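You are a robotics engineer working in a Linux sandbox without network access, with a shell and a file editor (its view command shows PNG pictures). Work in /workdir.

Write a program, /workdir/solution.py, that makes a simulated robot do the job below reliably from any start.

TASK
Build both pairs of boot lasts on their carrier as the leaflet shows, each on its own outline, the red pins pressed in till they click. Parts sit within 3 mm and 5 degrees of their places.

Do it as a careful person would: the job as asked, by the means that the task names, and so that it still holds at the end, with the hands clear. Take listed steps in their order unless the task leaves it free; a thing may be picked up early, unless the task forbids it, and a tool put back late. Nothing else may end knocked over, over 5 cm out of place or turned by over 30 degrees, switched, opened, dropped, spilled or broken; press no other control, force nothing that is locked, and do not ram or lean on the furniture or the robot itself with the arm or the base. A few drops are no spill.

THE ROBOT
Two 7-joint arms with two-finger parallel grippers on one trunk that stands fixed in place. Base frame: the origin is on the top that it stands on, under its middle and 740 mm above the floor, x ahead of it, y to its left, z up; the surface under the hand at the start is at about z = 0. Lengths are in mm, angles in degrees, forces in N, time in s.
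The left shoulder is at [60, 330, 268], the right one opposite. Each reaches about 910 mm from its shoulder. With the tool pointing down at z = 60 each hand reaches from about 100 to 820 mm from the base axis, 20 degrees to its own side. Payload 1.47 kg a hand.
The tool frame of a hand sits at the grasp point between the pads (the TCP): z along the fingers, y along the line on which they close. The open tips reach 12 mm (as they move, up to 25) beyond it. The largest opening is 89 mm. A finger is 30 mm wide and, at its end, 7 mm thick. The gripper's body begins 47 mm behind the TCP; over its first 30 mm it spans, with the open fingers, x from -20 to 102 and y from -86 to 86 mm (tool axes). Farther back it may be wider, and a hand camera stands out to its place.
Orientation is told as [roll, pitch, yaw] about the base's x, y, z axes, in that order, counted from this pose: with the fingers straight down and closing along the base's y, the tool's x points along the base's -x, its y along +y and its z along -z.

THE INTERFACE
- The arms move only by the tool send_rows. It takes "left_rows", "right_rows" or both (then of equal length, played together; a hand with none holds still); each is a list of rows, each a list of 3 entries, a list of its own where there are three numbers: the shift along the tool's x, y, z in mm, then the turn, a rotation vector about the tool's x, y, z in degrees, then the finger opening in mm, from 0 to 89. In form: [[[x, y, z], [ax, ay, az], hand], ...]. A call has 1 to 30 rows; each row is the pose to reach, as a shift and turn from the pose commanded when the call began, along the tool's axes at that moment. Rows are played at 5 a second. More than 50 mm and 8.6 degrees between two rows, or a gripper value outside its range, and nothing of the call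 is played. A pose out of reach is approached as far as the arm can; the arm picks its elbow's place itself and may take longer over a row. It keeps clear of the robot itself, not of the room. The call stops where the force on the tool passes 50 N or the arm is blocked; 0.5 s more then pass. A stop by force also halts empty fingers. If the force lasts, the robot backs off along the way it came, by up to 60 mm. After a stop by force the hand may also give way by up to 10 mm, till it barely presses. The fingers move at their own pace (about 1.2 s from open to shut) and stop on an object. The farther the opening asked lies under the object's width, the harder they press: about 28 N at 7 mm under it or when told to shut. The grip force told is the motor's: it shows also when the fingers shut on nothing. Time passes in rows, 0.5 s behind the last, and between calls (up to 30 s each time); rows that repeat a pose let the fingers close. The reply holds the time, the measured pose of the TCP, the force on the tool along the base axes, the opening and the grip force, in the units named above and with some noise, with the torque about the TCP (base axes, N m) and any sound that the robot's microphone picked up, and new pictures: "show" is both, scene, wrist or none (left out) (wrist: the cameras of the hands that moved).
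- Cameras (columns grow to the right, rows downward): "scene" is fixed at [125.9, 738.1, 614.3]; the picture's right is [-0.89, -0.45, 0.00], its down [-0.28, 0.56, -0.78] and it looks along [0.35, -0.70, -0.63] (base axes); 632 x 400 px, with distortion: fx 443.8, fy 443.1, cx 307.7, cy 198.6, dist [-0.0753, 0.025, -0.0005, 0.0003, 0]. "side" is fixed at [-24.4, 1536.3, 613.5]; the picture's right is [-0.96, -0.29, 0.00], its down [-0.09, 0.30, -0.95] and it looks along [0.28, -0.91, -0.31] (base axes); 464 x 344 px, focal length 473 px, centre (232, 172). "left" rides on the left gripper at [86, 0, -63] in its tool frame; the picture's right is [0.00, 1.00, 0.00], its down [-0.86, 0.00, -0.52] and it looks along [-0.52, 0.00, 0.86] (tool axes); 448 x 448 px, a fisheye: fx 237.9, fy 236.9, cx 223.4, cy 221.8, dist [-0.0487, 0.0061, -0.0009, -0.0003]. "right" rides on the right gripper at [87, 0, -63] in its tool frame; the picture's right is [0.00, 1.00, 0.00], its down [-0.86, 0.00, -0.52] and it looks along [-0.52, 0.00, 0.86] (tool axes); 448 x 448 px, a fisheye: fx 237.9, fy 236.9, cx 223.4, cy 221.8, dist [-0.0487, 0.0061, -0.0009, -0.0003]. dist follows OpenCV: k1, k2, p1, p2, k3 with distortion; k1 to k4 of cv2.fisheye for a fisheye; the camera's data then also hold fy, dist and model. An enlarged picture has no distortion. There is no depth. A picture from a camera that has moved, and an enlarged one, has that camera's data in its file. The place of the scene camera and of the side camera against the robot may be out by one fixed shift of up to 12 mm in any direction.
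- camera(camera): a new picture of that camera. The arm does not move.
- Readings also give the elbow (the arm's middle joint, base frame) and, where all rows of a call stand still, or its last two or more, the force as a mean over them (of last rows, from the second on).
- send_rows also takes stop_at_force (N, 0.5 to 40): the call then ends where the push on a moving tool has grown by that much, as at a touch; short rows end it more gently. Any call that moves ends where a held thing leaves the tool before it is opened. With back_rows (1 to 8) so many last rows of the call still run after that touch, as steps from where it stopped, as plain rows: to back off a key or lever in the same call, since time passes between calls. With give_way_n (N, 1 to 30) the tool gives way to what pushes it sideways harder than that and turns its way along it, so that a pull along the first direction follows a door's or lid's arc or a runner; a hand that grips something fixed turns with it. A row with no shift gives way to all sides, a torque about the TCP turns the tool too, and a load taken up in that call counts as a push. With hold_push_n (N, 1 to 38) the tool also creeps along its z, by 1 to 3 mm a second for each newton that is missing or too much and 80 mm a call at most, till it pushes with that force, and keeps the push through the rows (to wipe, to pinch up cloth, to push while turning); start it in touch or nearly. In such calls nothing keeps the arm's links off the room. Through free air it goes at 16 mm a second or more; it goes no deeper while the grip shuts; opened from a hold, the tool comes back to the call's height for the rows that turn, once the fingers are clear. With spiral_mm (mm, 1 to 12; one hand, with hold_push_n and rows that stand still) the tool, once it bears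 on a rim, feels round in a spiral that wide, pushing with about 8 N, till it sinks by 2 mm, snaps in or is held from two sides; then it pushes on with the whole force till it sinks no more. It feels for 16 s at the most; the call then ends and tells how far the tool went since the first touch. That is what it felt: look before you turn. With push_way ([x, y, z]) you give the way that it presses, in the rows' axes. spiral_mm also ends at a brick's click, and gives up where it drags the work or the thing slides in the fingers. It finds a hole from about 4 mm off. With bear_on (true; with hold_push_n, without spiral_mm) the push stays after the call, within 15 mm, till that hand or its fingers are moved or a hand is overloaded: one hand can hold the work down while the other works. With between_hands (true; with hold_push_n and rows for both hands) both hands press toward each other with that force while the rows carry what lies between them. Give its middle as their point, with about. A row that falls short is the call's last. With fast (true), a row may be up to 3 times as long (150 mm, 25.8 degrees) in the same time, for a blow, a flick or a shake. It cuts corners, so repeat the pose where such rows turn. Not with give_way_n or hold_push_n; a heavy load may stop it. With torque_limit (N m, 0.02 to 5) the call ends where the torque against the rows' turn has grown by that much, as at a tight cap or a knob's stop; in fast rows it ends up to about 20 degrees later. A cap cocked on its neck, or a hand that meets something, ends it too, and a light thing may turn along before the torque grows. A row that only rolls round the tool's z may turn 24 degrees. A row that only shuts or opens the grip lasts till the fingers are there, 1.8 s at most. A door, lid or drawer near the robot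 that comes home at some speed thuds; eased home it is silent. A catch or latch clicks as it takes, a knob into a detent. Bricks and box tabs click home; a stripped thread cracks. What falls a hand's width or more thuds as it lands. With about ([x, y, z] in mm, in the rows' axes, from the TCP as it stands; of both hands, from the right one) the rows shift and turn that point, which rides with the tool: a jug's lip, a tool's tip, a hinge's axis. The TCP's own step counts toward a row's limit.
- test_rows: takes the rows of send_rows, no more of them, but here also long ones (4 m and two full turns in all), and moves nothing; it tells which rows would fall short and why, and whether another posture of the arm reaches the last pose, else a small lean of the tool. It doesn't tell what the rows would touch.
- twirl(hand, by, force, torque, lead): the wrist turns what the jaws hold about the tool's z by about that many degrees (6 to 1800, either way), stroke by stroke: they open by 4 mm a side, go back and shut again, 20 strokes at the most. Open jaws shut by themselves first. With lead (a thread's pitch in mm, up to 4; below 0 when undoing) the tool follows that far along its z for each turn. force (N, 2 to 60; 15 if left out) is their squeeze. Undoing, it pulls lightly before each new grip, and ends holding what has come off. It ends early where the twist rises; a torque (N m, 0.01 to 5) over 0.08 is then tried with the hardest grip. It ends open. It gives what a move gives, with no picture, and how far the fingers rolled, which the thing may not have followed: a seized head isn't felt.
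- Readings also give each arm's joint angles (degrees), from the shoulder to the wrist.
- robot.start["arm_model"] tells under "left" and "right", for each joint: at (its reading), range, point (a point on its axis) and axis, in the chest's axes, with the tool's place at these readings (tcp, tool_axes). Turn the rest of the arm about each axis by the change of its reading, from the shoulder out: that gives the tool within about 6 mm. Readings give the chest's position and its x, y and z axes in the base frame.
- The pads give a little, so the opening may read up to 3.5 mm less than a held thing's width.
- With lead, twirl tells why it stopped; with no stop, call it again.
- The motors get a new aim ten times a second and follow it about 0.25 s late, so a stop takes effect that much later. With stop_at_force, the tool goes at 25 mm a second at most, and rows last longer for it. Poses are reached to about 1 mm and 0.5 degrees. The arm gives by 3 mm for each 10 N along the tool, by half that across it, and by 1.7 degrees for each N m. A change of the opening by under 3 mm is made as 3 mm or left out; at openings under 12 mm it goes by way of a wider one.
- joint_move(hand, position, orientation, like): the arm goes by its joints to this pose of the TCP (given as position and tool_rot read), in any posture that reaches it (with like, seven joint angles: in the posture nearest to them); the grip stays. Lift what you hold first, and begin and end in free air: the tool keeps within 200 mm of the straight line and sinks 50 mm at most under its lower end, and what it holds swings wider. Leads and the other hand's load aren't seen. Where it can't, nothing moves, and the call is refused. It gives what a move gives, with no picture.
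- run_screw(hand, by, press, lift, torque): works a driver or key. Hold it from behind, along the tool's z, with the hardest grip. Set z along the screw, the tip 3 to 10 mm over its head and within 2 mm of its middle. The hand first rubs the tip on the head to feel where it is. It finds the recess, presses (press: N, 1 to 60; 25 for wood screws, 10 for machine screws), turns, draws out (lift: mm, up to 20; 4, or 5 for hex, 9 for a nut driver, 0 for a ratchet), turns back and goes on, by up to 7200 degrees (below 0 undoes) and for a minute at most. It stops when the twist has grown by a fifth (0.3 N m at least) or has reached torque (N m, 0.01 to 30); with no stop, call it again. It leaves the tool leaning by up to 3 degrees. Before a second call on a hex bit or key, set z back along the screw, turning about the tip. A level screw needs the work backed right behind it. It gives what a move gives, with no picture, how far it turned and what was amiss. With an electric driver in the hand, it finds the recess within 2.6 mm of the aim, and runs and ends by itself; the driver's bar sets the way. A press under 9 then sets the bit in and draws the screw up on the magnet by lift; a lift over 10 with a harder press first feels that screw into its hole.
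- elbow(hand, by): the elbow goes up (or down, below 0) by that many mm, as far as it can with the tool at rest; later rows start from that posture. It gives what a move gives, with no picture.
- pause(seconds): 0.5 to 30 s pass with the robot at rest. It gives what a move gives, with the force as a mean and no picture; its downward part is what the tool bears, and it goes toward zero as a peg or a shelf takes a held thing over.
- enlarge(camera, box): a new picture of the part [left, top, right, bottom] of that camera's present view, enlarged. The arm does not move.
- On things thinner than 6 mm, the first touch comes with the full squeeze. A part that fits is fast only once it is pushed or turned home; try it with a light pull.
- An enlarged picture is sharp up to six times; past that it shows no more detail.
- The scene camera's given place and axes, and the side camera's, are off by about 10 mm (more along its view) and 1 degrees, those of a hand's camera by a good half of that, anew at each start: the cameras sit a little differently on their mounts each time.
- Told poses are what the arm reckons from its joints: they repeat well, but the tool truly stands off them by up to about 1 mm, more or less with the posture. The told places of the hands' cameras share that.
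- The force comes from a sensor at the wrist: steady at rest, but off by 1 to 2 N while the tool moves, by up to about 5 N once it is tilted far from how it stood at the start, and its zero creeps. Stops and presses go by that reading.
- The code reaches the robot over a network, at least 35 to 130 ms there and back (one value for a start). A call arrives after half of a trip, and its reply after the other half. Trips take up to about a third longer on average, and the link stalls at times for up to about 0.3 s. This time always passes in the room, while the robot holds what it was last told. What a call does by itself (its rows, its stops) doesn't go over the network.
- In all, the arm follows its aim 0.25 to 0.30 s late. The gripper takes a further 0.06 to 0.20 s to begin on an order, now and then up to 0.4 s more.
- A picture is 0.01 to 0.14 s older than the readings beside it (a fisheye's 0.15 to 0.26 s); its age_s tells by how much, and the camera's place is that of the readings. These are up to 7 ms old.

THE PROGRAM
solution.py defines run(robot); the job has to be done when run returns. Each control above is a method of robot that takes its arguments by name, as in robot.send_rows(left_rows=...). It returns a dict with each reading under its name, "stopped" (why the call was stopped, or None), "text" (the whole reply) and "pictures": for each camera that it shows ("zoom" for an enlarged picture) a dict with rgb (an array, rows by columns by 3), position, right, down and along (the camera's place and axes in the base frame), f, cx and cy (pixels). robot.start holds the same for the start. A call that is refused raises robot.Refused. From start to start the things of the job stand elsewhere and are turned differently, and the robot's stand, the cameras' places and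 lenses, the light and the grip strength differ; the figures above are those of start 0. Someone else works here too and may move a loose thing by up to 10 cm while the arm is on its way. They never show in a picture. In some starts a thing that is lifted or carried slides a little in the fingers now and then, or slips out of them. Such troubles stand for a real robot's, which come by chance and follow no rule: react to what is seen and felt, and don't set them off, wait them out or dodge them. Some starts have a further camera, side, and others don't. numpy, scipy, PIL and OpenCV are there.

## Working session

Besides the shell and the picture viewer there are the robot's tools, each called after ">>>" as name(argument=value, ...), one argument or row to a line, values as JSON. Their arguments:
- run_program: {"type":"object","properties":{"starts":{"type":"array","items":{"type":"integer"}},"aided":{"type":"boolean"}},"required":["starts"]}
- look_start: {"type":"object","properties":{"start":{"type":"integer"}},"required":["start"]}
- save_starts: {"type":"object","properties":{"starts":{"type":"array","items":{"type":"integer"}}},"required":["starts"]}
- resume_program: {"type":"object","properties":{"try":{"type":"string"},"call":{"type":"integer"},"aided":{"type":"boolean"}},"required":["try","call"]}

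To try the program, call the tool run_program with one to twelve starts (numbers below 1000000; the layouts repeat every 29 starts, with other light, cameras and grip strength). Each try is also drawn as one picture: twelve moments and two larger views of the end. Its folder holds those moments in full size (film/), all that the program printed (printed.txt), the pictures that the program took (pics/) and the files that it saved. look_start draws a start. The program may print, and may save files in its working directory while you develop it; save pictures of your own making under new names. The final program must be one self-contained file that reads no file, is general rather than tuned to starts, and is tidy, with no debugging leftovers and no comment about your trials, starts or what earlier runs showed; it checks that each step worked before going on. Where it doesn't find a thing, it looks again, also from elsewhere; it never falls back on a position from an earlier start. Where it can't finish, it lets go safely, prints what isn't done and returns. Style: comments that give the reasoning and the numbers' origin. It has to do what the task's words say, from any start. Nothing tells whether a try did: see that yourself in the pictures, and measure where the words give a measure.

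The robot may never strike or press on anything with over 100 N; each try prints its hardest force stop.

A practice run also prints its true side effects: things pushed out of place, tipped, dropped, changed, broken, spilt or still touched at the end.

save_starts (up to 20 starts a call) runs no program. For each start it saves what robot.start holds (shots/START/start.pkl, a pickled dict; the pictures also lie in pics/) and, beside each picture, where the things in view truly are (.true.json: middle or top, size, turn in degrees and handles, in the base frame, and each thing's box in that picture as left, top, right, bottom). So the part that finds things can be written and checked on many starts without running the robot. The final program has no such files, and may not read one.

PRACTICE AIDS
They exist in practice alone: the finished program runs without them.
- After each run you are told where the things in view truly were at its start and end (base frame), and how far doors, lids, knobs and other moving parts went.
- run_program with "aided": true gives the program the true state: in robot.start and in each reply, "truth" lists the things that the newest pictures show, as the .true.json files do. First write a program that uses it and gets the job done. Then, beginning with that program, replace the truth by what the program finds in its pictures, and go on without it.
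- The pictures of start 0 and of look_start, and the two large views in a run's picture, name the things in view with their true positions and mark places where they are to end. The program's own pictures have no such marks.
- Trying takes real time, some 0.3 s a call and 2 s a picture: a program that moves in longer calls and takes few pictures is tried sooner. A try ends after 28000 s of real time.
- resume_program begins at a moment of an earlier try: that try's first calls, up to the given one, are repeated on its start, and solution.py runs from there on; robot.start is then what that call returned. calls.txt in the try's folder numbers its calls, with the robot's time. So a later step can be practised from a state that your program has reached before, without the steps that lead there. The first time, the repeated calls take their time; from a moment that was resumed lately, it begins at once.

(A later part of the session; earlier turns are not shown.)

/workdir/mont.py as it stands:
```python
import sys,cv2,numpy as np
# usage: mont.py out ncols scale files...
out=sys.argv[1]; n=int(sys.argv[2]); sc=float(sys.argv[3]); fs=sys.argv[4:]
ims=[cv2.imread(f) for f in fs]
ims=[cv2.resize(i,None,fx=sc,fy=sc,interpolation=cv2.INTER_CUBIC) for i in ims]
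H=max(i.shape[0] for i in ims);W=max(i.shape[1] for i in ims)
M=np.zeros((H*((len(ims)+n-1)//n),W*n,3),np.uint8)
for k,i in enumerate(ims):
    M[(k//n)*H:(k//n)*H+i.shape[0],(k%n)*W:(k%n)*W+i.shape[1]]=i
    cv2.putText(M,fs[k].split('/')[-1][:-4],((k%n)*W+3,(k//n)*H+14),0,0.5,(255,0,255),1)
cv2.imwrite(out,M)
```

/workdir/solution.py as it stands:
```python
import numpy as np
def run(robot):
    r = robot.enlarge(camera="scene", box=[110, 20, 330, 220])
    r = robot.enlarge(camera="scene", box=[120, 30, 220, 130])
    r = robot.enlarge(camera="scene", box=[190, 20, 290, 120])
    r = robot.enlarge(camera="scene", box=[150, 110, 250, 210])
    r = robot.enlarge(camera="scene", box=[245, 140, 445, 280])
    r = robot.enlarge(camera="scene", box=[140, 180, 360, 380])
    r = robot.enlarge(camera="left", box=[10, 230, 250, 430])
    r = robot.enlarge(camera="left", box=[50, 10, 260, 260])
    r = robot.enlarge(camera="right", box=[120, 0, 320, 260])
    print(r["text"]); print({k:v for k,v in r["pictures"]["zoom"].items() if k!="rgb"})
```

```bash
cd /workdir; python3 - <<'EOF'
import json,glob,pickle
for s in range(29):
    th={}
    for f in glob.glob(f'shots/{s}/pics/*.true.json'):
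        for t in json.load(open(f))['things']:
            th[(t['name'],tuple(t['centre']))]=t
    d=pickle.load(open(f'shots/{s}/start.pkl','rb'))
    ab=lambda n:''.join(w[0] for w in n.split())
    print(s,len(th),'L',d['left_position'],d['left_tool_rot'],'R',d['right_position'],d['right_tool_rot'], d['chest position'])
    print('   ',' '.join(f"{ab(k[0])}({t['centre'][0]:.0f},{t['centre'][1]:.0f},{t['yaw']:.0f}{',T%d'%t['tilt'] if t['tilt'] else ''})" for k,t in sorted(th.items())))
EOF
```

```text
0 16 L [415.7, 202.9, 286.8] [0.0, 0.0, 0.0] R [414.2, -206.6, 246.3] [0.0, 0.0, 0.0] [-0.1, 0.0, 268.0]
    bhp(463,-308,-16) bhp(563,258,-7) bib(391,-185,-16) bib(480,377,-7) blf(252,-264,-12,T3) brf(348,289,-11) lc(395,71,160) rlp(339,-227,77) rlp(432,330,82) rlp(522,319,82) yhp(490,-206,-15) yhp(580,361,-5) yib(367,-288,-15) yib(466,272,-5) ylf(268,-157,-10) yrf(355,395,-10)
1 16 L [368.9, 130.6, 311.5] [0.0, 0.0, 0.0] R [412.6, -210.0, 278.9] [0.0, 0.0, 0.0] [-0.1, -0.0, 268.1]
    bhp(459,233,12) bhp(544,-334,6) bib(343,320,12) bib(431,-247,6) blf(332,-373,10,T3) brf(245,196,8) lc(406,-1,-79) rlp(312,261,101) rlp(399,-307,99) rlp(401,277,101) yhp(443,336,14) yhp(530,-230,7) yib(362,216,14) yib(448,-352,7) ylf(306,-269,12) yrf(219,298,9)
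2 16 L [462.0, -29.3, 249.3] [-0.1, 0.0, 0.0] R [403.0, -505.2, 269.2] [0.0, 0.1, -0.1] [0.1, 0.0, 267.8]
    bhp(469,-489,-1) bhp(481,73,0) bib(368,-389,-1) bib(384,181,0) blf(253,-501,3,T3) brf(264,78,-4) lc(278,-139,-174) rlp(328,-443,92) rlp(342,129,89) rlp(432,127,89) yhp(468,-384,0) yhp(485,177,2) yib(371,-495,0) yib(383,75,2) ylf(242,-394,5) yrf(258,184,-3)
3 16 L [381.0, 88.9, 327.0] [0.0, 0.0, 0.0] R [392.7, -244.3, 314.1] [-0.1, -0.1, 0.2] [-0.2, 0.2, 267.8]
    bhp(444,-376,-12) bhp(514,199,-7) bib(364,-258,-12) bib(433,319,-7) blf(230,-347,-8,T3) brf(300,233,-11) lc(400,-17,-97) rlp(315,-305,81) rlp(385,273,82) rlp(474,260,82) yhp(464,-273,-11) yhp(533,302,-5) yib(347,-363,-11) yib(418,214,-5) ylf(239,-239,-6) yrf(309,338,-10)
4 16 L [385.6, 70.7, 314.4] [0.0, 0.0, 0.0] R [444.9, -268.4, 270.5] [0.0, 0.0, 0.0] [-0.1, 0.1, 267.9]
    bhp(484,172,4) bhp(496,-366,2) bib(382,274,4) bib(389,-271,2) blf(281,-389,6,T3) brf(268,164,0) lc(351,-52,18) rlp(343,220,93) rlp(353,-328,95) rlp(433,224,93) yhp(482,277,6) yhp(489,-261,3) yib(387,168,6) yib(398,-377,3) ylf(264,-283,8) yrf(255,270,1)
5 16 L [385.8, 65.4, 307.6] [0.0, 0.0, -0.1] R [373.1, -273.7, 309.1] [0.0, 0.0, 0.0] [-0.1, 0.0, 268.1]
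    bhp(461,213,8) bhp(513,-367,-2) bib(351,307,8) bib(414,-266,-2) blf(297,-376,2,T3) brf(246,188,4) lc(395,-18,-83) rlp(317,249,97) rlp(373,-320,91) rlp(406,260,97) yhp(452,316,10) yhp(514,-262,-1) yib(364,201,10) yib(415,-372,-1) ylf(287,-269,4) yrf(226,292,5)
6 16 L [381.5, 85.4, 325.4] [0.0, 0.0, -0.2] R [435.8, -266.5, 248.1] [0.0, 0.0, -0.1] [0.1, -0.0, 267.9]
    bhp(449,-383,-4) bhp(466,184,1) bib(352,-278,-4) bib(369,291,1) blf(233,-385,0,T3) brf(42,191,102) lc(372,-37,-90) rlp(310,-331,89) rlp(327,238,90) rlp(417,238,90) yhp(453,-278,-3) yhp(469,288,3) yib(351,-384,-3) yib(369,184,3) ylf(226,-277,2) yrf(242,292,-2)
7 16 L [389.4, -40.4, 291.3] [0.0, 0.0, 0.0] R [68.7, -730.4, 242.3] [0.0, 0.0, 0.1] [-0.0, 0.1, 268.1]
    bhp(376,-555,-17) bhp(508,-12,-13) bib(306,-431,-17) bib(440,116,-13) blf(165,-507,-13,T3) brf(299,43,-17) lc(364,-217,-104) rlp(253,-473,76) rlp(387,74,76) rlp(474,52,76) yhp(404,-454,-16) yhp(537,88,-11) yib(280,-534,-16) yib(414,12,-11) ylf(184,-401,-11) yrf(318,147,-16)
8 16 L [381.4, 89.9, 288.3] [0.0, 0.0, 0.1] R [420.7, -310.2, 264.2] [0.1, 0.0, 0.1] [-0.1, -0.0, 268.0]
    bhp(478,211,10) bhp(552,-347,6) bib(365,301,10) bib(440,-260,6) blf(339,-385,10,T3) brf(264,178,6) lc(317,-29,11) rlp(332,242,99) rlp(407,-319,99) rlp(421,256,99) yhp(465,314,12) yhp(539,-243,7) yib(382,196,12) yib(456,-365,7) ylf(315,-280,12) yrf(240,281,7)
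9 16 L [476.2, 119.6, 252.9] [0.0, 0.0, 0.0] R [399.8, -232.7, 317.5] [0.1, 0.0, 0.0] [-0.1, 0.1, 268.1]
    bhp(469,268,11) bhp(566,-304,8) bib(354,355,11) bib(450,-222,8) blf(355,-351,12,T3) brf(256,231,7) lc(416,34,-80) rlp(323,296,100) rlp(411,312,100) rlp(420,-282,101) yhp(453,371,13) yhp(548,-200,9) yib(373,251,13) yib(471,-326,9) ylf(326,-248,14) yrf(229,334,8)
10 16 L [364.4, 142.7, 313.9] [0.0, 0.0, -0.1] R [427.6, -174.9, 249.2] [0.1, 0.1, -0.2] [-0.1, 0.0, 268.0]
    bhp(458,-335,-8) bhp(489,243,-1) bib(369,-224,-8) bib(396,353,-1) blf(242,-323,-4,T3) brf(273,254,-5) lc(386,26,-92) rlp(323,-274,85) rlp(353,302,88) rlp(443,299,88) yhp(469,-231,-7) yhp(497,347,1) yib(360,-330,-7) yib(392,247,1) ylf(243,-215,-2) yrf(270,360,-4)
11 16 L [385.9, 67.5, 339.8] [0.0, 0.0, 0.0] R [447.9, -387.2, 241.2] [0.1, 0.0, 0.0] [-0.2, -0.1, 267.9]
    bhp(478,-382,-1) bhp(482,178,1) bib(377,-282,-1) bib(383,284,1) blf(262,-394,3,T3) brf(265,179,-3) lc(389,-43,-90) rlp(337,-336,92) rlp(342,231,90) rlp(432,232,90) yhp(478,-277,0) yhp(484,282,3) yib(380,-388,0) yib(384,178,3) ylf(251,-287,5) yrf(257,285,-2)
12 16 L [462.8, -4.7, 296.0] [0.0, 0.0, 0.0] R [454.0, -375.9, 288.9] [-0.1, 0.1, 0.1] [-0.0, -0.0, 268.0]
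    bhp(444,-443,-5) bhp(506,129,-5) bib(350,-336,-5) bib(421,246,-5) blf(228,-439,-1,T3) brf(291,155,-9) lc(329,-72,-172) rlp(307,-387,88) rlp(374,198,84) rlp(464,188,84) yhp(451,-338,-4) yhp(521,232,-3) yib(346,-442,-4) yib(409,140,-3) ylf(224,-332,1) yrf(296,261,-8)
13 16 L [460.8, -43.4, 249.1] [0.0, 0.0, -0.1] R [67.8, -730.0, 276.6] [0.2, 0.0, 0.0] [-0.0, 0.1, 268.0]
    bhp(351,-605,-14) bhp(476,-53,-11) bib(276,-485,-14) bib(404,72,-11) blf(139,-568,-10,T3) brf(265,-5,-15) lc(337,-263,-103) rlp(225,-529,79) rlp(352,29,78) rlp(440,10,78) yhp(375,-503,-13) yhp(501,48,-9) yib(255,-589,-13) yib(381,-32,-9) ylf(152,-461,-8) yrf(281,100,-14)
14 16 L [364.0, 144.1, 316.7] [0.0, 0.0, 0.0] R [359.1, -155.9, 326.7] [0.0, 0.0, 0.1] [-0.1, 0.0, 268.0]
    bhp(486,-315,2) bhp(507,234,6) bib(378,-222,2) bib(401,333,6) blf(271,-341,6,T3) brf(291,218,2) lc(340,5,170) rlp(342,-279,95) rlp(364,277,95) rlp(454,284,95) yhp(479,-211,3) yhp(502,338,8) yib(389,-327,3) yib(410,227,8) ylf(253,-235,8) yrf(275,324,3)
15 16 L [446.1, 123.9, 272.7] [0.0, 0.0, 0.0] R [451.1, -314.1, 259.1] [-0.2, 0.0, -0.3] [0.0, -0.1, 267.8]
    bhp(431,-369,-13) bhp(526,169,-9) bib(353,-250,-13) bib(448,291,-9) blf(218,-336,-9,T3) brf(312,208,-13) lc(395,-33,-100) rlp(303,-296,80) rlp(398,246,80) rlp(487,230,80) yhp(452,-266,-12) yhp(547,271,-7) yib(335,-355,-12) yib(430,186,-7) ylf(228,-230,-7) yrf(324,314,-12)
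16 16 L [446.2, 123.9, 258.5] [0.0, 0.0, 0.0] R [403.6, -226.1, 310.5] [0.0, 0.0, 0.0] [-0.0, -0.0, 268.0]
    bhp(458,262,13) bhp(558,-315,8) bib(341,347,13) bib(442,-232,8) blf(347,-361,12,T3) brf(245,220,9) lc(408,19,-80) rlp(311,287,102) rlp(399,305,102) rlp(411,-293,101) yhp(440,365,15) yhp(540,-211,9) yib(362,243,15) yib(462,-336,9) ylf(318,-258,14) yrf(217,323,10)
17 16 L [378.1, 102.2, 325.6] [0.0, 0.0, 0.0] R [414.6, -336.6, 298.6] [-0.1, -0.1, -0.1] [-0.1, 0.0, 267.9]
    bhp(454,-389,-12) bhp(530,159,-6) bib(374,-272,-12) bib(446,278,-6) blf(240,-360,-8,T3) brf(315,188,-10) lc(323,-34,-163) rlp(324,-318,81) rlp(399,230,83) rlp(488,219,83) yhp(473,-286,-11) yhp(546,263,-4) yib(357,-376,-11) yib(433,172,-4) ylf(249,-253,-6) yrf(321,294,-9)
18 16 L [383.0, 81.3, 321.0] [0.0, 0.0, 0.0] R [465.4, -302.4, 253.5] [0.0, 0.0, 0.0] [-0.1, -0.1, 268.3]
    bhp(450,-348,-9) bhp(510,209,-3) bib(364,-234,-9) bib(419,322,-3) blf(235,-329,-5,T3) brf(293,226,-7) lc(401,-5,-94) rlp(317,-283,84) rlp(375,272,86) rlp(464,266,86) yhp(464,-244,-8) yhp(520,313,-1) yib(353,-340,-8) yib(412,216,-1) ylf(238,-222,-3) yrf(294,332,-6)
19 16 L [381.8, 87.5, 308.2] [0.0, 0.0, 0.0] R [443.6, -316.2, 240.8] [0.0, 0.0, 0.0] [0.1, -0.1, 268.0]
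    bhp(466,-352,-9) bhp(518,191,-5) bib(379,-240,-9) bib(431,307,-5) blf(251,-336,-5,T3) brf(303,214,-9) lc(404,-20,-96) rlp(332,-289,84) rlp(385,259,84) rlp(475,250,84) yhp(479,-248,-8) yhp(532,295,-3) yib(368,-345,-8) yib(421,201,-3) ylf(253,-229,-3) yrf(306,320,-8)
20 16 L [423.8, 184.0, 255.5] [0.0, 0.2, -0.1] R [399.9, -232.5, 265.6] [0.0, 0.0, 0.0] [0.0, 0.1, 267.9]
    bhp(464,256,11) bhp(554,-300,12) bib(349,344,11) bib(432,-226,12) blf(347,-361,16,T3) brf(250,219,7) lc(411,22,-80) rlp(318,284,100) rlp(406,300,100) rlp(407,-288,105) yhp(449,359,13) yhp(529,-198,13) yib(368,239,13) yib(460,-328,13) ylf(311,-260,18) yrf(225,322,8)
21 16 L [441.4, 138.7, 250.6] [0.0, 0.0, 0.1] R [476.6, -335.7, 242.6] [0.0, 0.0, -0.1] [0.2, -0.1, 267.9]
    bhp(468,227,11) bhp(554,-324,12) bib(353,315,11) bib(433,-249,12) blf(346,-383,16,T3) brf(254,190,7) lc(415,-7,-80) rlp(321,255,100) rlp(407,-311,105) rlp(410,272,100) yhp(452,330,13) yhp(530,-222,13) yib(372,210,13) yib(460,-351,13) ylf(311,-282,18) yrf(228,293,8)
22 16 L [462.4, 20.4, 347.9] [0.0, 0.0, 0.0] R [419.4, -483.8, 256.6] [0.0, 0.0, 0.0] [-0.1, -0.0, 268.1]
    bhp(451,-467,-4) bhp(509,65,-7) bib(355,-362,-4) bib(427,184,-7) blf(235,-469,0,T3) brf(294,98,-11) lc(350,-116,2) rlp(313,-415,89) rlp(379,138,82) rlp(468,125,82) yhp(456,-363,-3) yhp(527,167,-5) yib(353,-469,-3) yib(412,79,-5) ylf(229,-361,2) yrf(303,204,-10)
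23 16 L [378.7, 98.3, 334.1] [-0.1, 0.0, 0.0] R [496.7, -282.0, 248.9] [0.0, 0.0, 0.0] [0.0, -0.1, 267.9]
    bhp(447,-352,-9) bhp(506,190,-5) bib(361,-239,-9) bib(420,307,-5) blf(232,-334,-5,T3) brf(290,216,-9) lc(388,-19,-96) rlp(314,-288,84) rlp(373,259,84) rlp(463,249,84) yhp(461,-248,-8) yhp(520,294,-3) yib(349,-344,-8) yib(409,202,-3) ylf(235,-226,-3) yrf(295,322,-8)
24 16 L [527.1, -24.9, 265.5] [0.0, 0.0, 0.0] R [185.4, -710.2, 326.3] [-0.1, 0.1, -0.1] [0.0, 0.0, 268.1]
    bhp(417,-550,-9) bhp(482,24,-5) bib(330,-437,-9) bib(396,140,-5) blf(202,-534,-5,T3) brf(267,49,-9) lc(364,-186,-96) rlp(284,-487,84) rlp(350,92,84) rlp(439,83,84) yhp(430,-446,-8) yhp(496,127,-3) yib(320,-543,-8) yib(385,35,-3) ylf(204,-426,-3) yrf(271,155,-8)
25 16 L [458.6, 63.1, 217.6] [0.0, 0.0, 0.3] R [371.2, -339.1, 308.4] [0.0, 0.0, 0.0] [0.1, -0.1, 268.1]
    bhp(473,-435,-5) bhp(518,136,-5) bib(380,-327,-5) bib(432,252,-5) blf(258,-431,-1,T3) brf(303,160,-9) lc(306,-106,-1) rlp(337,-379,88) rlp(385,204,84) rlp(475,195,84) yhp(481,-330,-4) yhp(532,239,-3) yib(376,-433,-4) yib(421,146,-3) ylf(254,-323,1) yrf(306,266,-8)
26 16 L [462.3, 27.4, 314.2] [0.0, -0.1, 0.1] R [427.1, -382.9, 302.1] [0.1, 0.0, 0.0] [0.0, -0.1, 268.3]
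    bhp(399,-474,-16) bhp(527,74,-12) bib(327,-351,-16) bib(456,199,-12) blf(187,-429,-12,T3) brf(316,123,-16) lc(387,-121,-103) rlp(275,-393,77) rlp(404,157,77) rlp(491,137,77) yhp(425,-372,-15) yhp(553,175,-10) yib(303,-454,-15) yib(432,96,-10) ylf(204,-323,-10) yrf(333,228,-15)
27 16 L [442.6, 135.9, 241.8] [0.0, 0.0, 0.0] R [440.3, -141.6, 292.6] [0.0, 0.0, 0.0] [0.1, 0.1, 268.2]
    bhp(463,273,5) bhp(478,-301,-2) bib(358,373,5) bib(378,-200,-2) blf(263,-311,2,T3) brf(246,261,1) lc(383,46,-86) rlp(320,318,94) rlp(338,-254,91) rlp(410,324,94) yhp(459,377,7) yhp(479,-196,-1) yib(365,267,7) yib(381,-306,-1) ylf(252,-204,4) yrf(232,366,2)
28 16 L [375.8, 109.8, 322.9] [0.0, 0.0, 0.0] R [393.0, -244.2, 333.9] [0.0, 0.0, 0.0] [0.1, -0.0, 268.1]
    bhp(493,251,2) bhp(496,-297,-1) bib(394,-197,-1) bib(394,357,2) blf(280,-310,3,T3) brf(276,251,-2) lc(290,-4,-177) rlp(353,304,91) rlp(354,-252,92) rlp(443,305,91) yhp(494,-192,0) yhp(494,356,4) yib(395,251,4) yib(398,-303,0) ylf(267,-204,5) yrf(267,356,-1)
```

```bash
cd /workdir; mkdir -p dev; cat > dev/explib.py <<'EOF'
import numpy as np, cv2, pickle, json
from scipy.spatial.transform import Rotation as Rot
R0=np.diag([-1.,1.,-1.])
def rpy2R(rpy): return Rot.from_euler('xyz',rpy,degrees=True).as_matrix()@R0
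def R2rpy(R): return Rot.from_matrix(R@R0.T).as_euler('xyz',degrees=True)
def Rz(a): return Rot.from_euler('z',a,degrees=True).as_matrix()
class Bot:
    def __init__(s,robot):
        s.r=robot; s.last=robot.start; s.log=[]
        s.cmd={h:s.pose(h) for h in('left','right')}
        s.grip={h:89. for h in('left','right')}
        s.mount={}
        for h in('left','right'):
            if h in robot.start.get('pictures',{}):
                p,R=s.pose(h); c=robot.start['pictures'][h]
                s.mount[h]=(R.T@(c['position']-p),R.T@np.array([c['right'],c['down'],c['along']]).T)
                s.intr=c
        s.n=0
    def pose(s,h): return np.array(s.last[h+'_position'],float),rpy2R(s.last[h+'_tool_rot'])
    def move(s,h,p,R=None,grip=None,step=40,astep=8,hold=0,**kw):
        p0,Rs=s.cmd[h]; p=np.array(p,float)
        if R is None: R=Rs
        if grip is not None: s.grip[h]=grip
        rv=Rot.from_matrix(Rs.T@R).as_rotvec(degrees=True)
        n=int(max(1,np.ceil(np.linalg.norm(p-p0)/step),np.ceil(np.linalg.norm(rv)/astep)))
        way=[(p0+(p-p0)*k/n,Rs@Rot.from_rotvec(rv*k/n,degrees=True).as_matrix()) for k in range(1,n+1)]
        way+=[way[-1]]*hold
        while way:
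            ch,way=way[:30],way[30:]
            pc,Rc=s.cmd[h]
            rows=[[(Rc.T@(q-pc)).tolist(),Rot.from_matrix(Rc.T@Q).as_rotvec(degrees=True).tolist(),float(s.grip[h])] for q,Q in ch]
            s.last=s.r.send_rows(**{h+'_rows':rows},**kw)
            s.cmd[h]=ch[-1]
            if s.last['stopped']:
                print('STOP',s.last['stopped']); s.cmd[h]=s.pose(h); break
        return s.last
    def show(s,h,tag=''):
        L=s.last
        print(tag,'t',L['time_s'],'pos',L[h+'_position'],'rot',L[h+'_tool_rot'],'cmd',np.round(s.cmd[h][0],1),np.round(R2rpy(s.cmd[h][1]),1),'F',L[h+'_wrist_force'],'T',L[h+'_wrist_torque'],'w',L[h+'_grip_width'],'gf',L[h+'_grasp_force'],'j',L[h+'_joint angles'])
    def campose(s,h):
        p,R=s.pose(h); return p+R@s.mount[h][0],R@s.mount[h][1]
    def fish(s,h,X):
        c=s.r.start['pictures'][h]; p,R=s.campose(h); q=(np.atleast_2d(X)-p)@R
        r=np.hypot(q[:,0],q[:,1]); th=np.arctan2(r,q[:,2]); k=c['dist']
        td=th*(1+k[0]*th**2+k[1]*th**4+k[2]*th**6+k[3]*th**8)
        return np.c_[c['cx']+c['f']*td*q[:,0]/r,c['cy']+c['fy']*td*q[:,1]/r]
    def save(s,h,r,key,tag):
        pic=r['pictures'][key]
        s.log.append(dict(tag=tag,hand=h,pic=pic,pose=s.pose(h),truth=r.get('truth'),w=s.last[h+'_grip_width'],joints=s.last[h+'_joint angles']))
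    def snap(s,h,tag=''):
        r=s.r.camera(camera=h); s.save(h,r,h,tag)
    def zoom(s,h,X,rad,tag=''):
        X=np.array(X,float); u=s.fish(h,X)[0]; d=np.linalg.norm(X-s.campose(h)[0]); k=238*rad/d
        box=[max(0,u[0]-k),max(0,u[1]-k),min(447,u[0]+k),min(447,u[1]+k)]
        r=s.r.enlarge(camera=h,box=[int(round(b)) for b in box]); s.save(h,r,'zoom',tag); return r
    def aim(s,h,X,az,el,d):
        # tool pose that puts the camera at distance d from X, looking along azimuth az, el below the horizon
        a,e=np.radians([az,el]); al=np.array([np.cos(a)*np.cos(e),np.sin(a)*np.cos(e),-np.sin(e)])
        ri=np.array([-np.sin(a),np.cos(a),0]); dn=np.cross(al,ri)
        Rc=np.c_[ri,dn,al]; R=Rc@s.mount[h][1].T
        return np.array(X)-al*d-R@s.mount[h][0],R
    def dump(s,name='log.pkl'): pickle.dump(s.log,open(name,'wb'))
EOF
cat > dev/e1.py <<'EOF'
def run(robot):
    b=Bot(robot); h='right'
    print(robot.start.keys()); print(robot.start.get('truth'))
    try:
        b.move('left',[300,420,330]); b.show('left')
        C=np.array([395,71,10.])
        b.move(h,[330,-50,250],hold=1); b.show(h)
        print(b.last['text'])
        # leaflet
        p,R=b.aim(h,[630,60,110],-15,30,330); b.move(h,p,R,hold=1); b.show(h); b.snap(h,'leaf')
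        for u in([130,130,320,320],[110,110,230,230],[200,110,320,230],[110,200,230,320],[200,200,320,320]):
            r=robot.enlarge(camera=h,box=u); b.save(h,r,'zoom','leaf')
        print(r['text'])
        for az,el,d in[(0,59,330),(0,80,330),(-45,59,330),(-90,59,330),(-135,59,330),(-180,59,330),(-225,59,330)]:
            p,R=b.aim(h,C,az,el,d); b.move(h,p,R,hold=1); b.show(h,f'az{az}'); b.snap(h,'car'); b.zoom(h,C,190,'carz')
    finally: b.dump()
EOF
cat dev/explib.py dev/e1.py > solution.py
```

```text
(no output)
```

>>> run_program(
  starts=[0],
  aided=true,
)

```text
start 0: the program ran to its end; ended at 21 s after 30 calls; force stops 0; side effects: none; picture: runs/004_start0/film.png
truly, at the start (base frame, mm): last carrier middle [395.0, 71.0, 14.0], turned 160.0 degrees; yellow heel piece middle [580.0, 361.0, 42.0], turned -5.0 degrees; yellow left forepart middle [268.0, -157.0, 25.0], turned -10.0 degrees; yellow instep block middle [466.0, 272.0, 27.0], turned -5.0 degrees; yellow heel piece middle [490.0, -206.0, 42.0], turned -15.0 degrees; yellow right forepart middle [355.0, 395.0, 25.0], turned -10.0 degrees; yellow instep block middle [367.0, -288.0, 27.0], turned -15.0 degrees; blue heel piece middle [563.0, 258.0, 42.0], turned -7.0 degrees; blue left forepart middle [252.0, -264.0, 26.0], turned -12.0 degrees; blue instep block middle [480.0, 377.0, 27.0], turned -7.0 degrees; blue heel piece middle [463.0, -308.0, 42.0], turned -16.0 degrees; blue right forepart middle [348.0, 289.0, 26.0], turned -11.0 degrees; blue instep block middle [391.0, -185.0, 27.0], turned -16.0 degrees; red lock pin middle [432.0, 330.0, 28.0], turned 82.0 degrees; red lock pin middle [522.0, 319.0, 28.0], turned 82.0 degrees; red lock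 pin middle [339.0, -227.0, 28.0], turned 77.0 degrees
truly, at the end (base frame, mm): last carrier middle [395.0, 71.0, 14.0], turned 160.0 degrees; yellow heel piece middle [580.0, 361.0, 42.0], turned -5.0 degrees; yellow left forepart middle [268.0, -157.0, 25.0], turned -10.0 degrees; yellow instep block middle [466.0, 272.0, 27.0], turned -5.0 degrees; yellow heel piece middle [490.0, -206.0, 42.0], turned -15.0 degrees; yellow right forepart middle [355.0, 395.0, 25.0], turned -10.0 degrees; yellow instep block middle [367.0, -288.0, 27.0], turned -15.0 degrees; blue heel piece middle [563.0, 258.0, 42.0], turned -7.0 degrees; blue left forepart middle [252.0, -264.0, 26.0], turned -12.0 degrees; blue instep block middle [480.0, 377.0, 27.0], turned -7.0 degrees; blue heel piece middle [463.0, -308.0, 42.0], turned -16.0 degrees; blue right forepart middle [348.0, 289.0, 26.0], turned -11.0 degrees; blue instep block middle [391.0, -185.0, 27.0], turned -16.0 degrees; red lock pin middle [432.0, 330.0, 28.0], turned 82.0 degrees; red lock pin middle [522.0, 319.0, 28.0], turned 82.0 degrees; red lock pin middle [339.0, -227.0, 28.0], turned 77.0 degrees
, -24.9, 129.9, -8.2, 66.8, -126.7]
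time_s: 4.0
left_position: [300.1, 420.5, 329.9]
left_tool_rot: [0.0, 0.0, 0.0]
left_wrist_force: [0.1, -0.4, 0.6]
left_wrist_torque: [0.06, 0.01, 0.0]
left_grip_width: 88.7
left_grasp_force: 0.0
left_joint angles: [48.6, -64.2, -35.7, 133.4, -32.7, 103.4, -157.3]
left_elbow: [-79.0, 534.0, 434.0]
right_position: [329.5, -49.1, 249.9]
right_tool_rot: [-0.1, 0.0, 0.0]
right_wrist_force: [0.0, -0.1, 0.2]
right_wrist_torque: [0.01, 0.02, 0.0]
right_grip_width: 88.7
right_grasp_force: 0.1
right_joint angles: [73.9, -18.0, -24.9, 129.9, -8.2, 66.8, -126.7]
right_elbow: [69.1, -380.0, 560.9]
right joints allow a turn about the tool's z of: [310.0, -50.0]
chest position: [-0.1, 0.0, 268.0]
chest axes: [[1.0, 0.0, 0.0], [0.0, 1.0, 0.0], [0.0, 0.0, 1.0]]
 t 6.0 pos [456.0, 106.9, 263.2] rot [-0.1, -29.0, -14.9] cmd [456.3 106.2 263.2] [  0.1 -28.9 -15. ] F [-0.1, 0.3, -0.1] T [-0.05, -0.02, -0.02] w 88.7 gf 0.0 j [77.0, 15.8, -22.8, 98.5, -24.8, 59.2, -98.1]
3.27 times; it has an f, cx and cy of its own
az0 t 8.4 pos [311.6, 70.6, 231.3] rot [0.1, -0.2, 0.1] cmd [312.   70.7 231.1] [ 0.1  0.1 -0. ] F [0.2, -0.2, -0.1] T [0.04, 0.03, 0.01] w 88.7 gf 0.1 j [73.4, 0.6, -15.6, 115.8, 0.1, 63.5, -122.3]
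az0 t 9.9 pos [396.9, 71.1, 246.5] rot [0.3, 21.1, 0.1] cmd [396.8  70.7 246.2] [ 0.1 21.1 -0. ] F [-0.1, -0.2, 0.3] T [0.03, -0.03, -0.02] w 88.7 gf 0.1 j [60.4, 23.9, -22.1, 83.3, 22.0, 91.4, -144.1]
az-45 t 12.3 pos [335.6, 130.1, 231.3] rot [0.2, 0.2, -44.9] cmd [336.1 129.4 231.1] [  0.1   0.1 -45. ] F [0.1, -0.1, 0.1] T [0.02, 0.0, 0.0] w 88.7 gf 0.0 j [79.9, 13.4, -23.3, 101.0, 5.9, 66.6, -80.2]
az-90 t 14.5 pos [394.8, 154.0, 231.3] rot [0.0, 0.1, -90.1] cmd [394.7 154.  231.1] [  0.1   0.1 -90. ] F [0.0, 0.0, 0.2] T [-0.01, 0.0, 0.0] w 88.7 gf 0.0 j [79.2, 26.0, -30.6, 85.6, 13.6, 72.1, -43.0]
az-135 t 16.6 pos [453.8, 130.3, 231.8] rot [0.0, 0.0, -135.0] cmd [453.4 129.9 231.1] [ 1.00e-01  1.00e-01 -1.35e+02] F [0.0, 0.0, 0.0] T [0.0, 0.0, 0.0] w 88.7 gf 0.1 j [77.4, 32.0, -38.9, 79.7, 20.1, 75.3, -7.2]
az-180 t 18.8 pos [478.0, 71.0, 231.5] rot [0.2, 0.2, 179.9] cmd [478.   71.3 231.1] [1.0e-01 1.0e-01 1.8e+02] F [-0.1, -0.1, -0.1] T [0.01, 0.0, 0.0] w 88.7 gf 0.0 j [82.3, 29.3, -49.8, 88.0, 22.7, 73.4, 29.8]
az-225 t 20.9 pos [453.6, 12.4, 231.0] rot [0.2, -0.1, 135.1] cmd [453.9  12.6 231.1] [1.00e-01 1.00e-01 1.35e+02] F [-0.1, -0.1, 0.1] T [0.01, -0.01, -0.01] w 88.7 gf 0.1 j [97.3, 20.1, -64.2, 103.6, 19.5, 68.7, 72.1]
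```

```bash
cd /workdir; ls runs/004_start0 runs/004_start0/pics | grep -v json | tr '\n' ' '; head -c 900 runs/004_start0/printed.txt; python3 mont.py /tmp/m.png 4 1 $(ls runs/004_start0/pics/*.png | grep -v /000_ | head -12)
```

```text
runs/004_start0: calls.txt film film.png log.pkl pics printed.txt solution.py  runs/004_start0/pics: 000_left.png 000_right.png 000_scene.png 000_side.png 005_right.png 006_zoom.png 007_zoom.png 008_zoom.png 009_zoom.png 010_zoom.png 012_right.png 013_zoom.png 015_right.png 016_zoom.png 019_right.png 020_zoom.png 022_right.png 023_zoom.png 025_right.png 026_zoom.png 029_right.png 030_zoom.png 032_right.png 033_zoom.png dict_keys(['stopped', 'text', 'time_s', 'left_position', 'left_tool_rot', 'left_wrist_force', 'left_wrist_torque', 'left_grip_width', 'left_grasp_force', 'left_joint angles', 'left_elbow', 'right_position', 'right_tool_rot', 'right_wrist_force', 'right_wrist_torque', 'right_grip_width', 'right_grasp_force', 'right_joint angles', 'right_elbow', 'chest position', 'chest axes', 'truth', 'pictures', 'arm_model'])
[{'name': 'last carrier', 'centre': [395.0, 71.0, 14.0], 'size': [330.0, 210.0, 28.0], 'yaw': 160.0, 'tilt': 0, 'foot_top_z': [0.0, 28.0]}, {'name': 'yellow heel piece', 'centre': [580.0, 361.0, 42.0], 'size': [54.0, 40.0, 74.0], 'yaw': -5.0, 'tilt': 0, 'foot_top_z': [5.0, 79.0]}, {'name': 'yellow left forepart', 'centre': [268.0, -157.0, 25.0], 'size': [102.0, 54.0, 41.0], 'yaw': -10.0, 'tilt': 0, 'foot_top_z': [5.0, 46.0]}, {'name': 'yellow instep block', 'centre': [466.0, 272.0, 
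```

View /tmp/m.png

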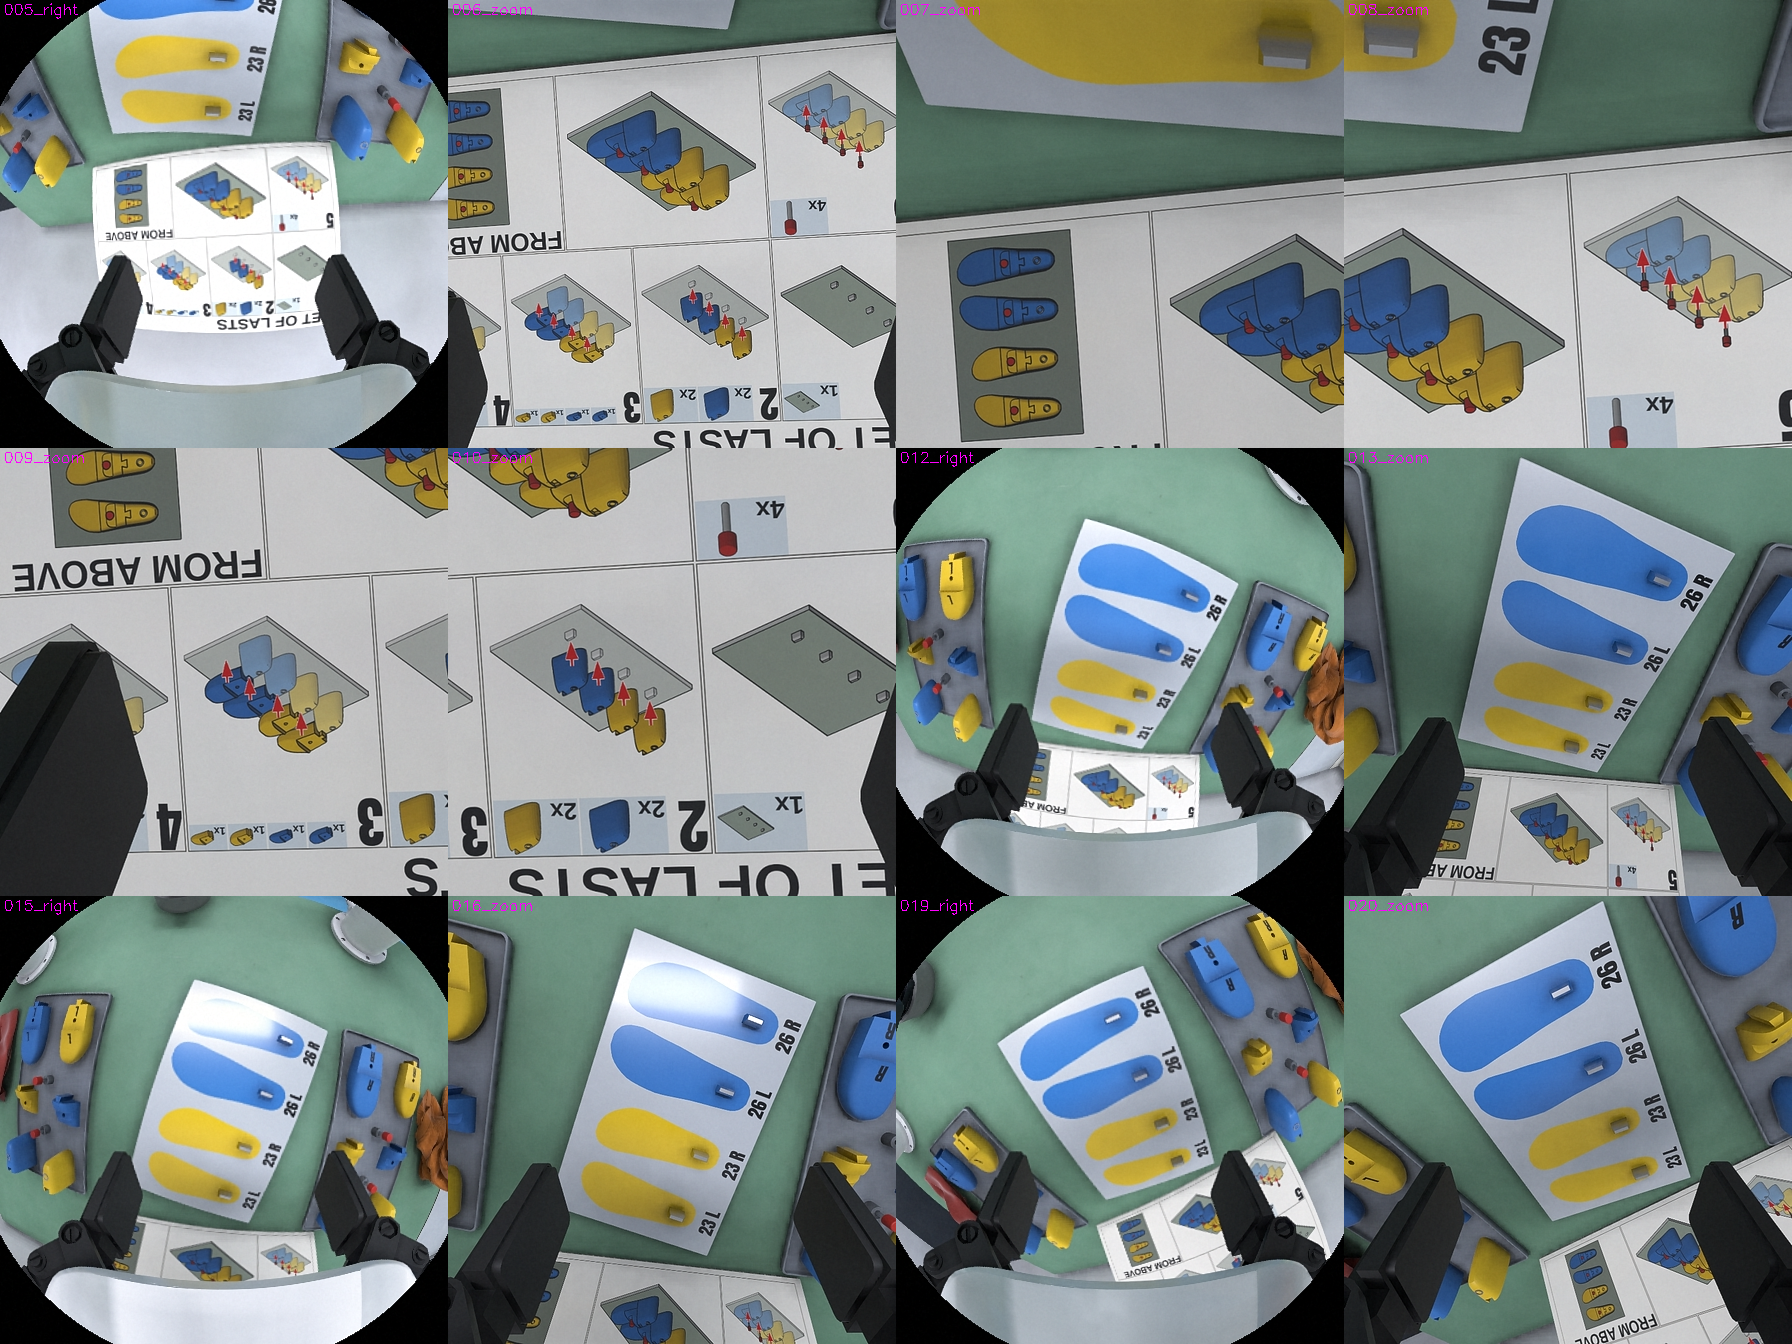

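```bash
cd /workdir; cat > dev/e2.py <<'EOF'
def run(robot):
    b=Bot(robot); h='right'
    try:
        b.move('left',[300,420,330])
        P=dict(yh=([490,-206,42],48),bh=([463,-308,42],48),bi=([391,-185,27],40),yi=([367,-288,27],40),pin=([339,-227,28],32),yf=([268,-157,25],62),bf=([252,-264,26],68))
        def views(C,names,lst):
            for az,el,d in lst:
                p,R=b.aim(h,C,az,el,d)
                p0,Rs=b.cmd[h]
                if np.degrees(np.linalg.norm(Rot.from_matrix(Rs.T@R).as_rotvec()))>150:
                    b.move(h,[400,-230,260],rpy2R([0,0,-130]))
                b.move(h,p,R,hold=2); b.show(h,f'az{az}')
                for n in names: b.zoom(h,P[n][0],P[n][1],f'{n}_{az}_{el}')
        ring=[(30,59,250),(-15,35,260),(-60,59,250),(-105,35,280),(-105,88,230),(-150,59,250),(-195,55,250),(-240,59,250),(-285,35,280),(-285,70,250)]
        views([440,-250,35],['yh','bh','bi','yi'],ring)
        views([290,-215,25],['pin','yf','bf'],[(-285,35,280),(-240,59,250),(-195,40,250),(-150,59,250),(-105,88,230),(-105,35,280),(-60,59,250),(-15,50,240),(20,59,240)])
    finally: b.dump()
EOF
cat dev/explib.py dev/e2.py > solution.py
```

```text
(no output)
```

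>>> run_program(
  starts=[0],
)

```text
start 0: the program ran to its end; ended at 51 s after 87 calls; force stops 0; side effects: none; picture: runs/005_start0/film.png
truly, at the start (base frame, mm): last carrier middle [395.0, 71.0, 14.0], turned 160.0 degrees; yellow heel piece middle [580.0, 361.0, 42.0], turned -5.0 degrees; yellow left forepart middle [268.0, -157.0, 25.0], turned -10.0 degrees; yellow instep block middle [466.0, 272.0, 27.0], turned -5.0 degrees; yellow heel piece middle [490.0, -206.0, 42.0], turned -15.0 degrees; yellow right forepart middle [355.0, 395.0, 25.0], turned -10.0 degrees; yellow instep block middle [367.0, -288.0, 27.0], turned -15.0 degrees; blue heel piece middle [563.0, 258.0, 42.0], turned -7.0 degrees; blue left forepart middle [252.0, -264.0, 26.0], turned -12.0 degrees; blue instep block middle [480.0, 377.0, 27.0], turned -7.0 degrees; blue heel piece middle [463.0, -308.0, 42.0], turned -16.0 degrees; blue right forepart middle [348.0, 289.0, 26.0], turned -11.0 degrees; blue instep block middle [391.0, -185.0, 27.0], turned -16.0 degrees; red lock pin middle [432.0, 330.0, 28.0], turned 82.0 degrees; red lock pin middle [522.0, 319.0, 28.0], turned 82.0 degrees; red lock pin middle [339.0, -227.0, 28.0], turned 77.0 degrees
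truly, at the end (base frame, mm): last carrier middle [395.0, 71.0, 14.0], turned 160.0 degrees; yellow heel piece middle [580.0, 361.0, 42.0], turned -5.0 degrees; yellow left forepart middle [268.0, -157.0, 25.0], turned -10.0 degrees; yellow instep block middle [466.0, 272.0, 27.0], turned -5.0 degrees; yellow heel piece middle [490.0, -206.0, 42.0], turned -15.0 degrees; yellow right forepart middle [355.0, 395.0, 25.0], turned -10.0 degrees; yellow instep block middle [367.0, -288.0, 27.0], turned -15.0 degrees; blue heel piece middle [563.0, 258.0, 42.0], turned -7.0 degrees; blue left forepart middle [252.0, -264.0, 26.0], turned -12.0 degrees; blue instep block middle [480.0, 377.0, 27.0], turned -7.0 degrees; blue heel piece middle [463.0, -308.0, 42.0], turned -16.0 degrees; blue right forepart middle [348.0, 289.0, 26.0], turned -11.0 degrees; blue instep block middle [391.0, -185.0, 27.0], turned -16.0 degrees; red lock pin middle [432.0, 330.0, 28.0], turned 82.0 degrees; red lock pin middle [522.0, 319.0, 28.0], turned 82.0 degrees; red lock pin middle [339.0, -227.0, 28.0], turned 77.0 degrees
 [0.1, 0.0, 0.0] T [-0.01, 0.02, -0.01] w 88.7 gf 0.1 j [25.9, -10.4, -19.0, 134.4, -4.0, 55.5, 69.5]
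az-285 t 25.1 pos [408.0, -370.1, 175.2] rot [0.0, -23.7, 75.0] cmd [ 408.  -370.6  174.6] [  0.1 -23.9  75. ] F [0.5, -0.8, 0.0] T [0.1, 0.06, 0.04] w 88.7 gf 0.0 j [16.6, -22.3, -34.8, 147.2, 14.1, 52.8, 80.3]
az-285 t 27.4 pos [437.2, -260.8, 192.9] rot [-0.1, 11.1, 74.7] cmd [ 437.2 -261.6  192.7] [ 0.1 11.1 75. ] F [-0.2, 0.2, 0.1] T [-0.04, -0.02, 0.0] w 88.7 gf 0.1 j [18.5, -9.9, -2.8, 133.0, -11.3, 63.0, 126.7]
az-285 t 29.7 pos [257.4, -335.4, 164.8] rot [0.1, -23.8, 74.9] cmd [ 258.  -335.6  164.6] [  0.1 -23.9  75. ] F [0.4, -1.0, 0.2] T [0.12, 0.06, 0.03] w 88.7 gf 0.0 j [2.3, -65.9, -31.7, 172.5, -5.3, 68.6, 94.9]
az-240 t 32.4 pos [310.7, -250.3, 177.4] rot [0.0, 0.2, 120.0] cmd [ 311.2 -251.   177.6] [1.0e-01 1.0e-01 1.2e+02] F [-0.1, -0.1, 0.0] T [0.01, -0.02, 0.0] w 88.7 gf 0.1 j [31.1, -41.2, -12.7, 159.6, -9.8, 61.2, 86.1]
az-195 t 35.0 pos [376.9, -237.7, 155.6] rot [0.1, -19.1, 164.9] cmd [ 376.2 -237.8  155.6] [ 1.00e-01 -1.89e+01  1.65e+02] F [-0.1, -0.3, 0.5] T [0.03, -0.04, -0.02] w 88.7 gf 0.1 j [47.4, -9.4, -35.5, 136.4, 3.6, 68.3, 26.3]
az-150 t 37.6 pos [325.9, -193.4, 177.5] rot [0.2, 0.1, -149.9] cmd [ 326.  -193.8  177.6] [ 1.0e-01  1.0e-01 -1.5e+02] F [-0.1, -0.1, 0.2] T [0.01, -0.01, -0.01] w 88.7 gf 0.1 j [53.1, -34.1, -24.5, 153.7, -16.0, 58.8, 10.8]
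az-105 t 40.2 pos [279.4, -251.7, 158.7] rot [0.0, 29.1, -104.9] cmd [ 279.8 -251.8  158.7] [ 1.00e-01  2.91e+01 -1.05e+02] F [0.3, -0.9, 0.3] T [0.09, 0.05, 0.04] w 88.7 gf 0.1 j [36.6, -79.2, -53.6, 175.7, -31.3, 61.2, -49.1]
az-105 t 42.9 pos [322.0, -94.0, 164.6] rot [0.1, -23.9, -105.0] cmd [322.  -94.4 164.6] [ 1.00e-01 -2.39e+01 -1.05e+02] F [-0.4, 0.8, 0.4] T [-0.08, -0.06, 0.04] w 88.7 gf 0.0 j [79.7, -0.9, -30.9, 127.5, -11.2, 75.2, -21.1]
az-60 t 45.5 pos [268.6, -179.5, 177.1] rot [0.1, 0.0, -59.9] cmd [ 268.8 -179.   177.6] [  0.1   0.1 -60. ] F [0.0, 0.0, 0.1] T [-0.01, 0.0, 0.0] w 88.7 gf 0.0 j [74.5, -50.7, -35.7, 159.1, -29.0, 68.4, -58.5]
az-15 t 48.0 pos [233.4, -199.9, 161.2] rot [-0.1, -8.9, -15.1] cmd [ 233.2 -200.1  161.5] [  0.1  -8.9 -15. ] F [-0.1, 0.2, 0.1] T [-0.03, -0.02, 0.0] w 88.7 gf 0.0 j [79.4, -68.2, -32.9, 169.6, -40.3, 77.0, -89.2]
az20 t 50.3 pos [255.3, -227.3, 168.9] rot [0.1, 0.2, 20.1] cmd [ 255.7 -227.8  169. ] [ 0.1  0.1 20. ] F [-0.2, -0.2, 0.1] T [0.03, -0.02, 0.0] w 88.7 gf 0.1 j [83.1, -74.9, -46.8, 162.8, -44.6, 87.1, -129.5]
```

```bash
cd /workdir; cat > dev/vw.py <<'EOF'
import sys,pickle,cv2,numpy as np,re
# usage: vw.py log.pkl regex ncols scale [out]
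L=pickle.load(open(sys.argv[1],'rb')); n=int(sys.argv[3]); sc=float(sys.argv[4])
it=[(i,l) for i,l in enumerate(L) if re.search(sys.argv[2],l['tag'])]
ims=[cv2.resize(l['pic']['rgb'],None,fx=sc,fy=sc,interpolation=cv2.INTER_CUBIC if sc>1 else cv2.INTER_AREA) for i,l in it]
H=max(i.shape[0] for i in ims);W=max(i.shape[1] for i in ims)
M=np.zeros((H*((len(ims)+n-1)//n),W*n,3),np.uint8)
for k,i in enumerate(ims):
    M[(k//n)*H:(k//n)*H+i.shape[0],(k%n)*W:(k%n)*W+i.shape[1]]=i
    cv2.putText(M,f"{it[k][0]} {it[k][1]['tag']}",((k%n)*W+3,(k//n)*H+14),0,0.5,(255,0,255),1)
cv2.imwrite(sys.argv[5] if len(sys.argv)>5 else '/tmp/m.png',M[:,:,::-1])
EOF
python3 dev/vw.py runs/005_start0/log.pkl '^yh' 4 1 /tmp/m.png; python3 dev/vw.py runs/005_start0/log.pkl '^yi' 4 1 /tmp/m2.png;  python3 dev/vw.py runs/005_start0/log.pkl '^yf' 3 1 /tmp/m3.png
```

```text
(no output)
```

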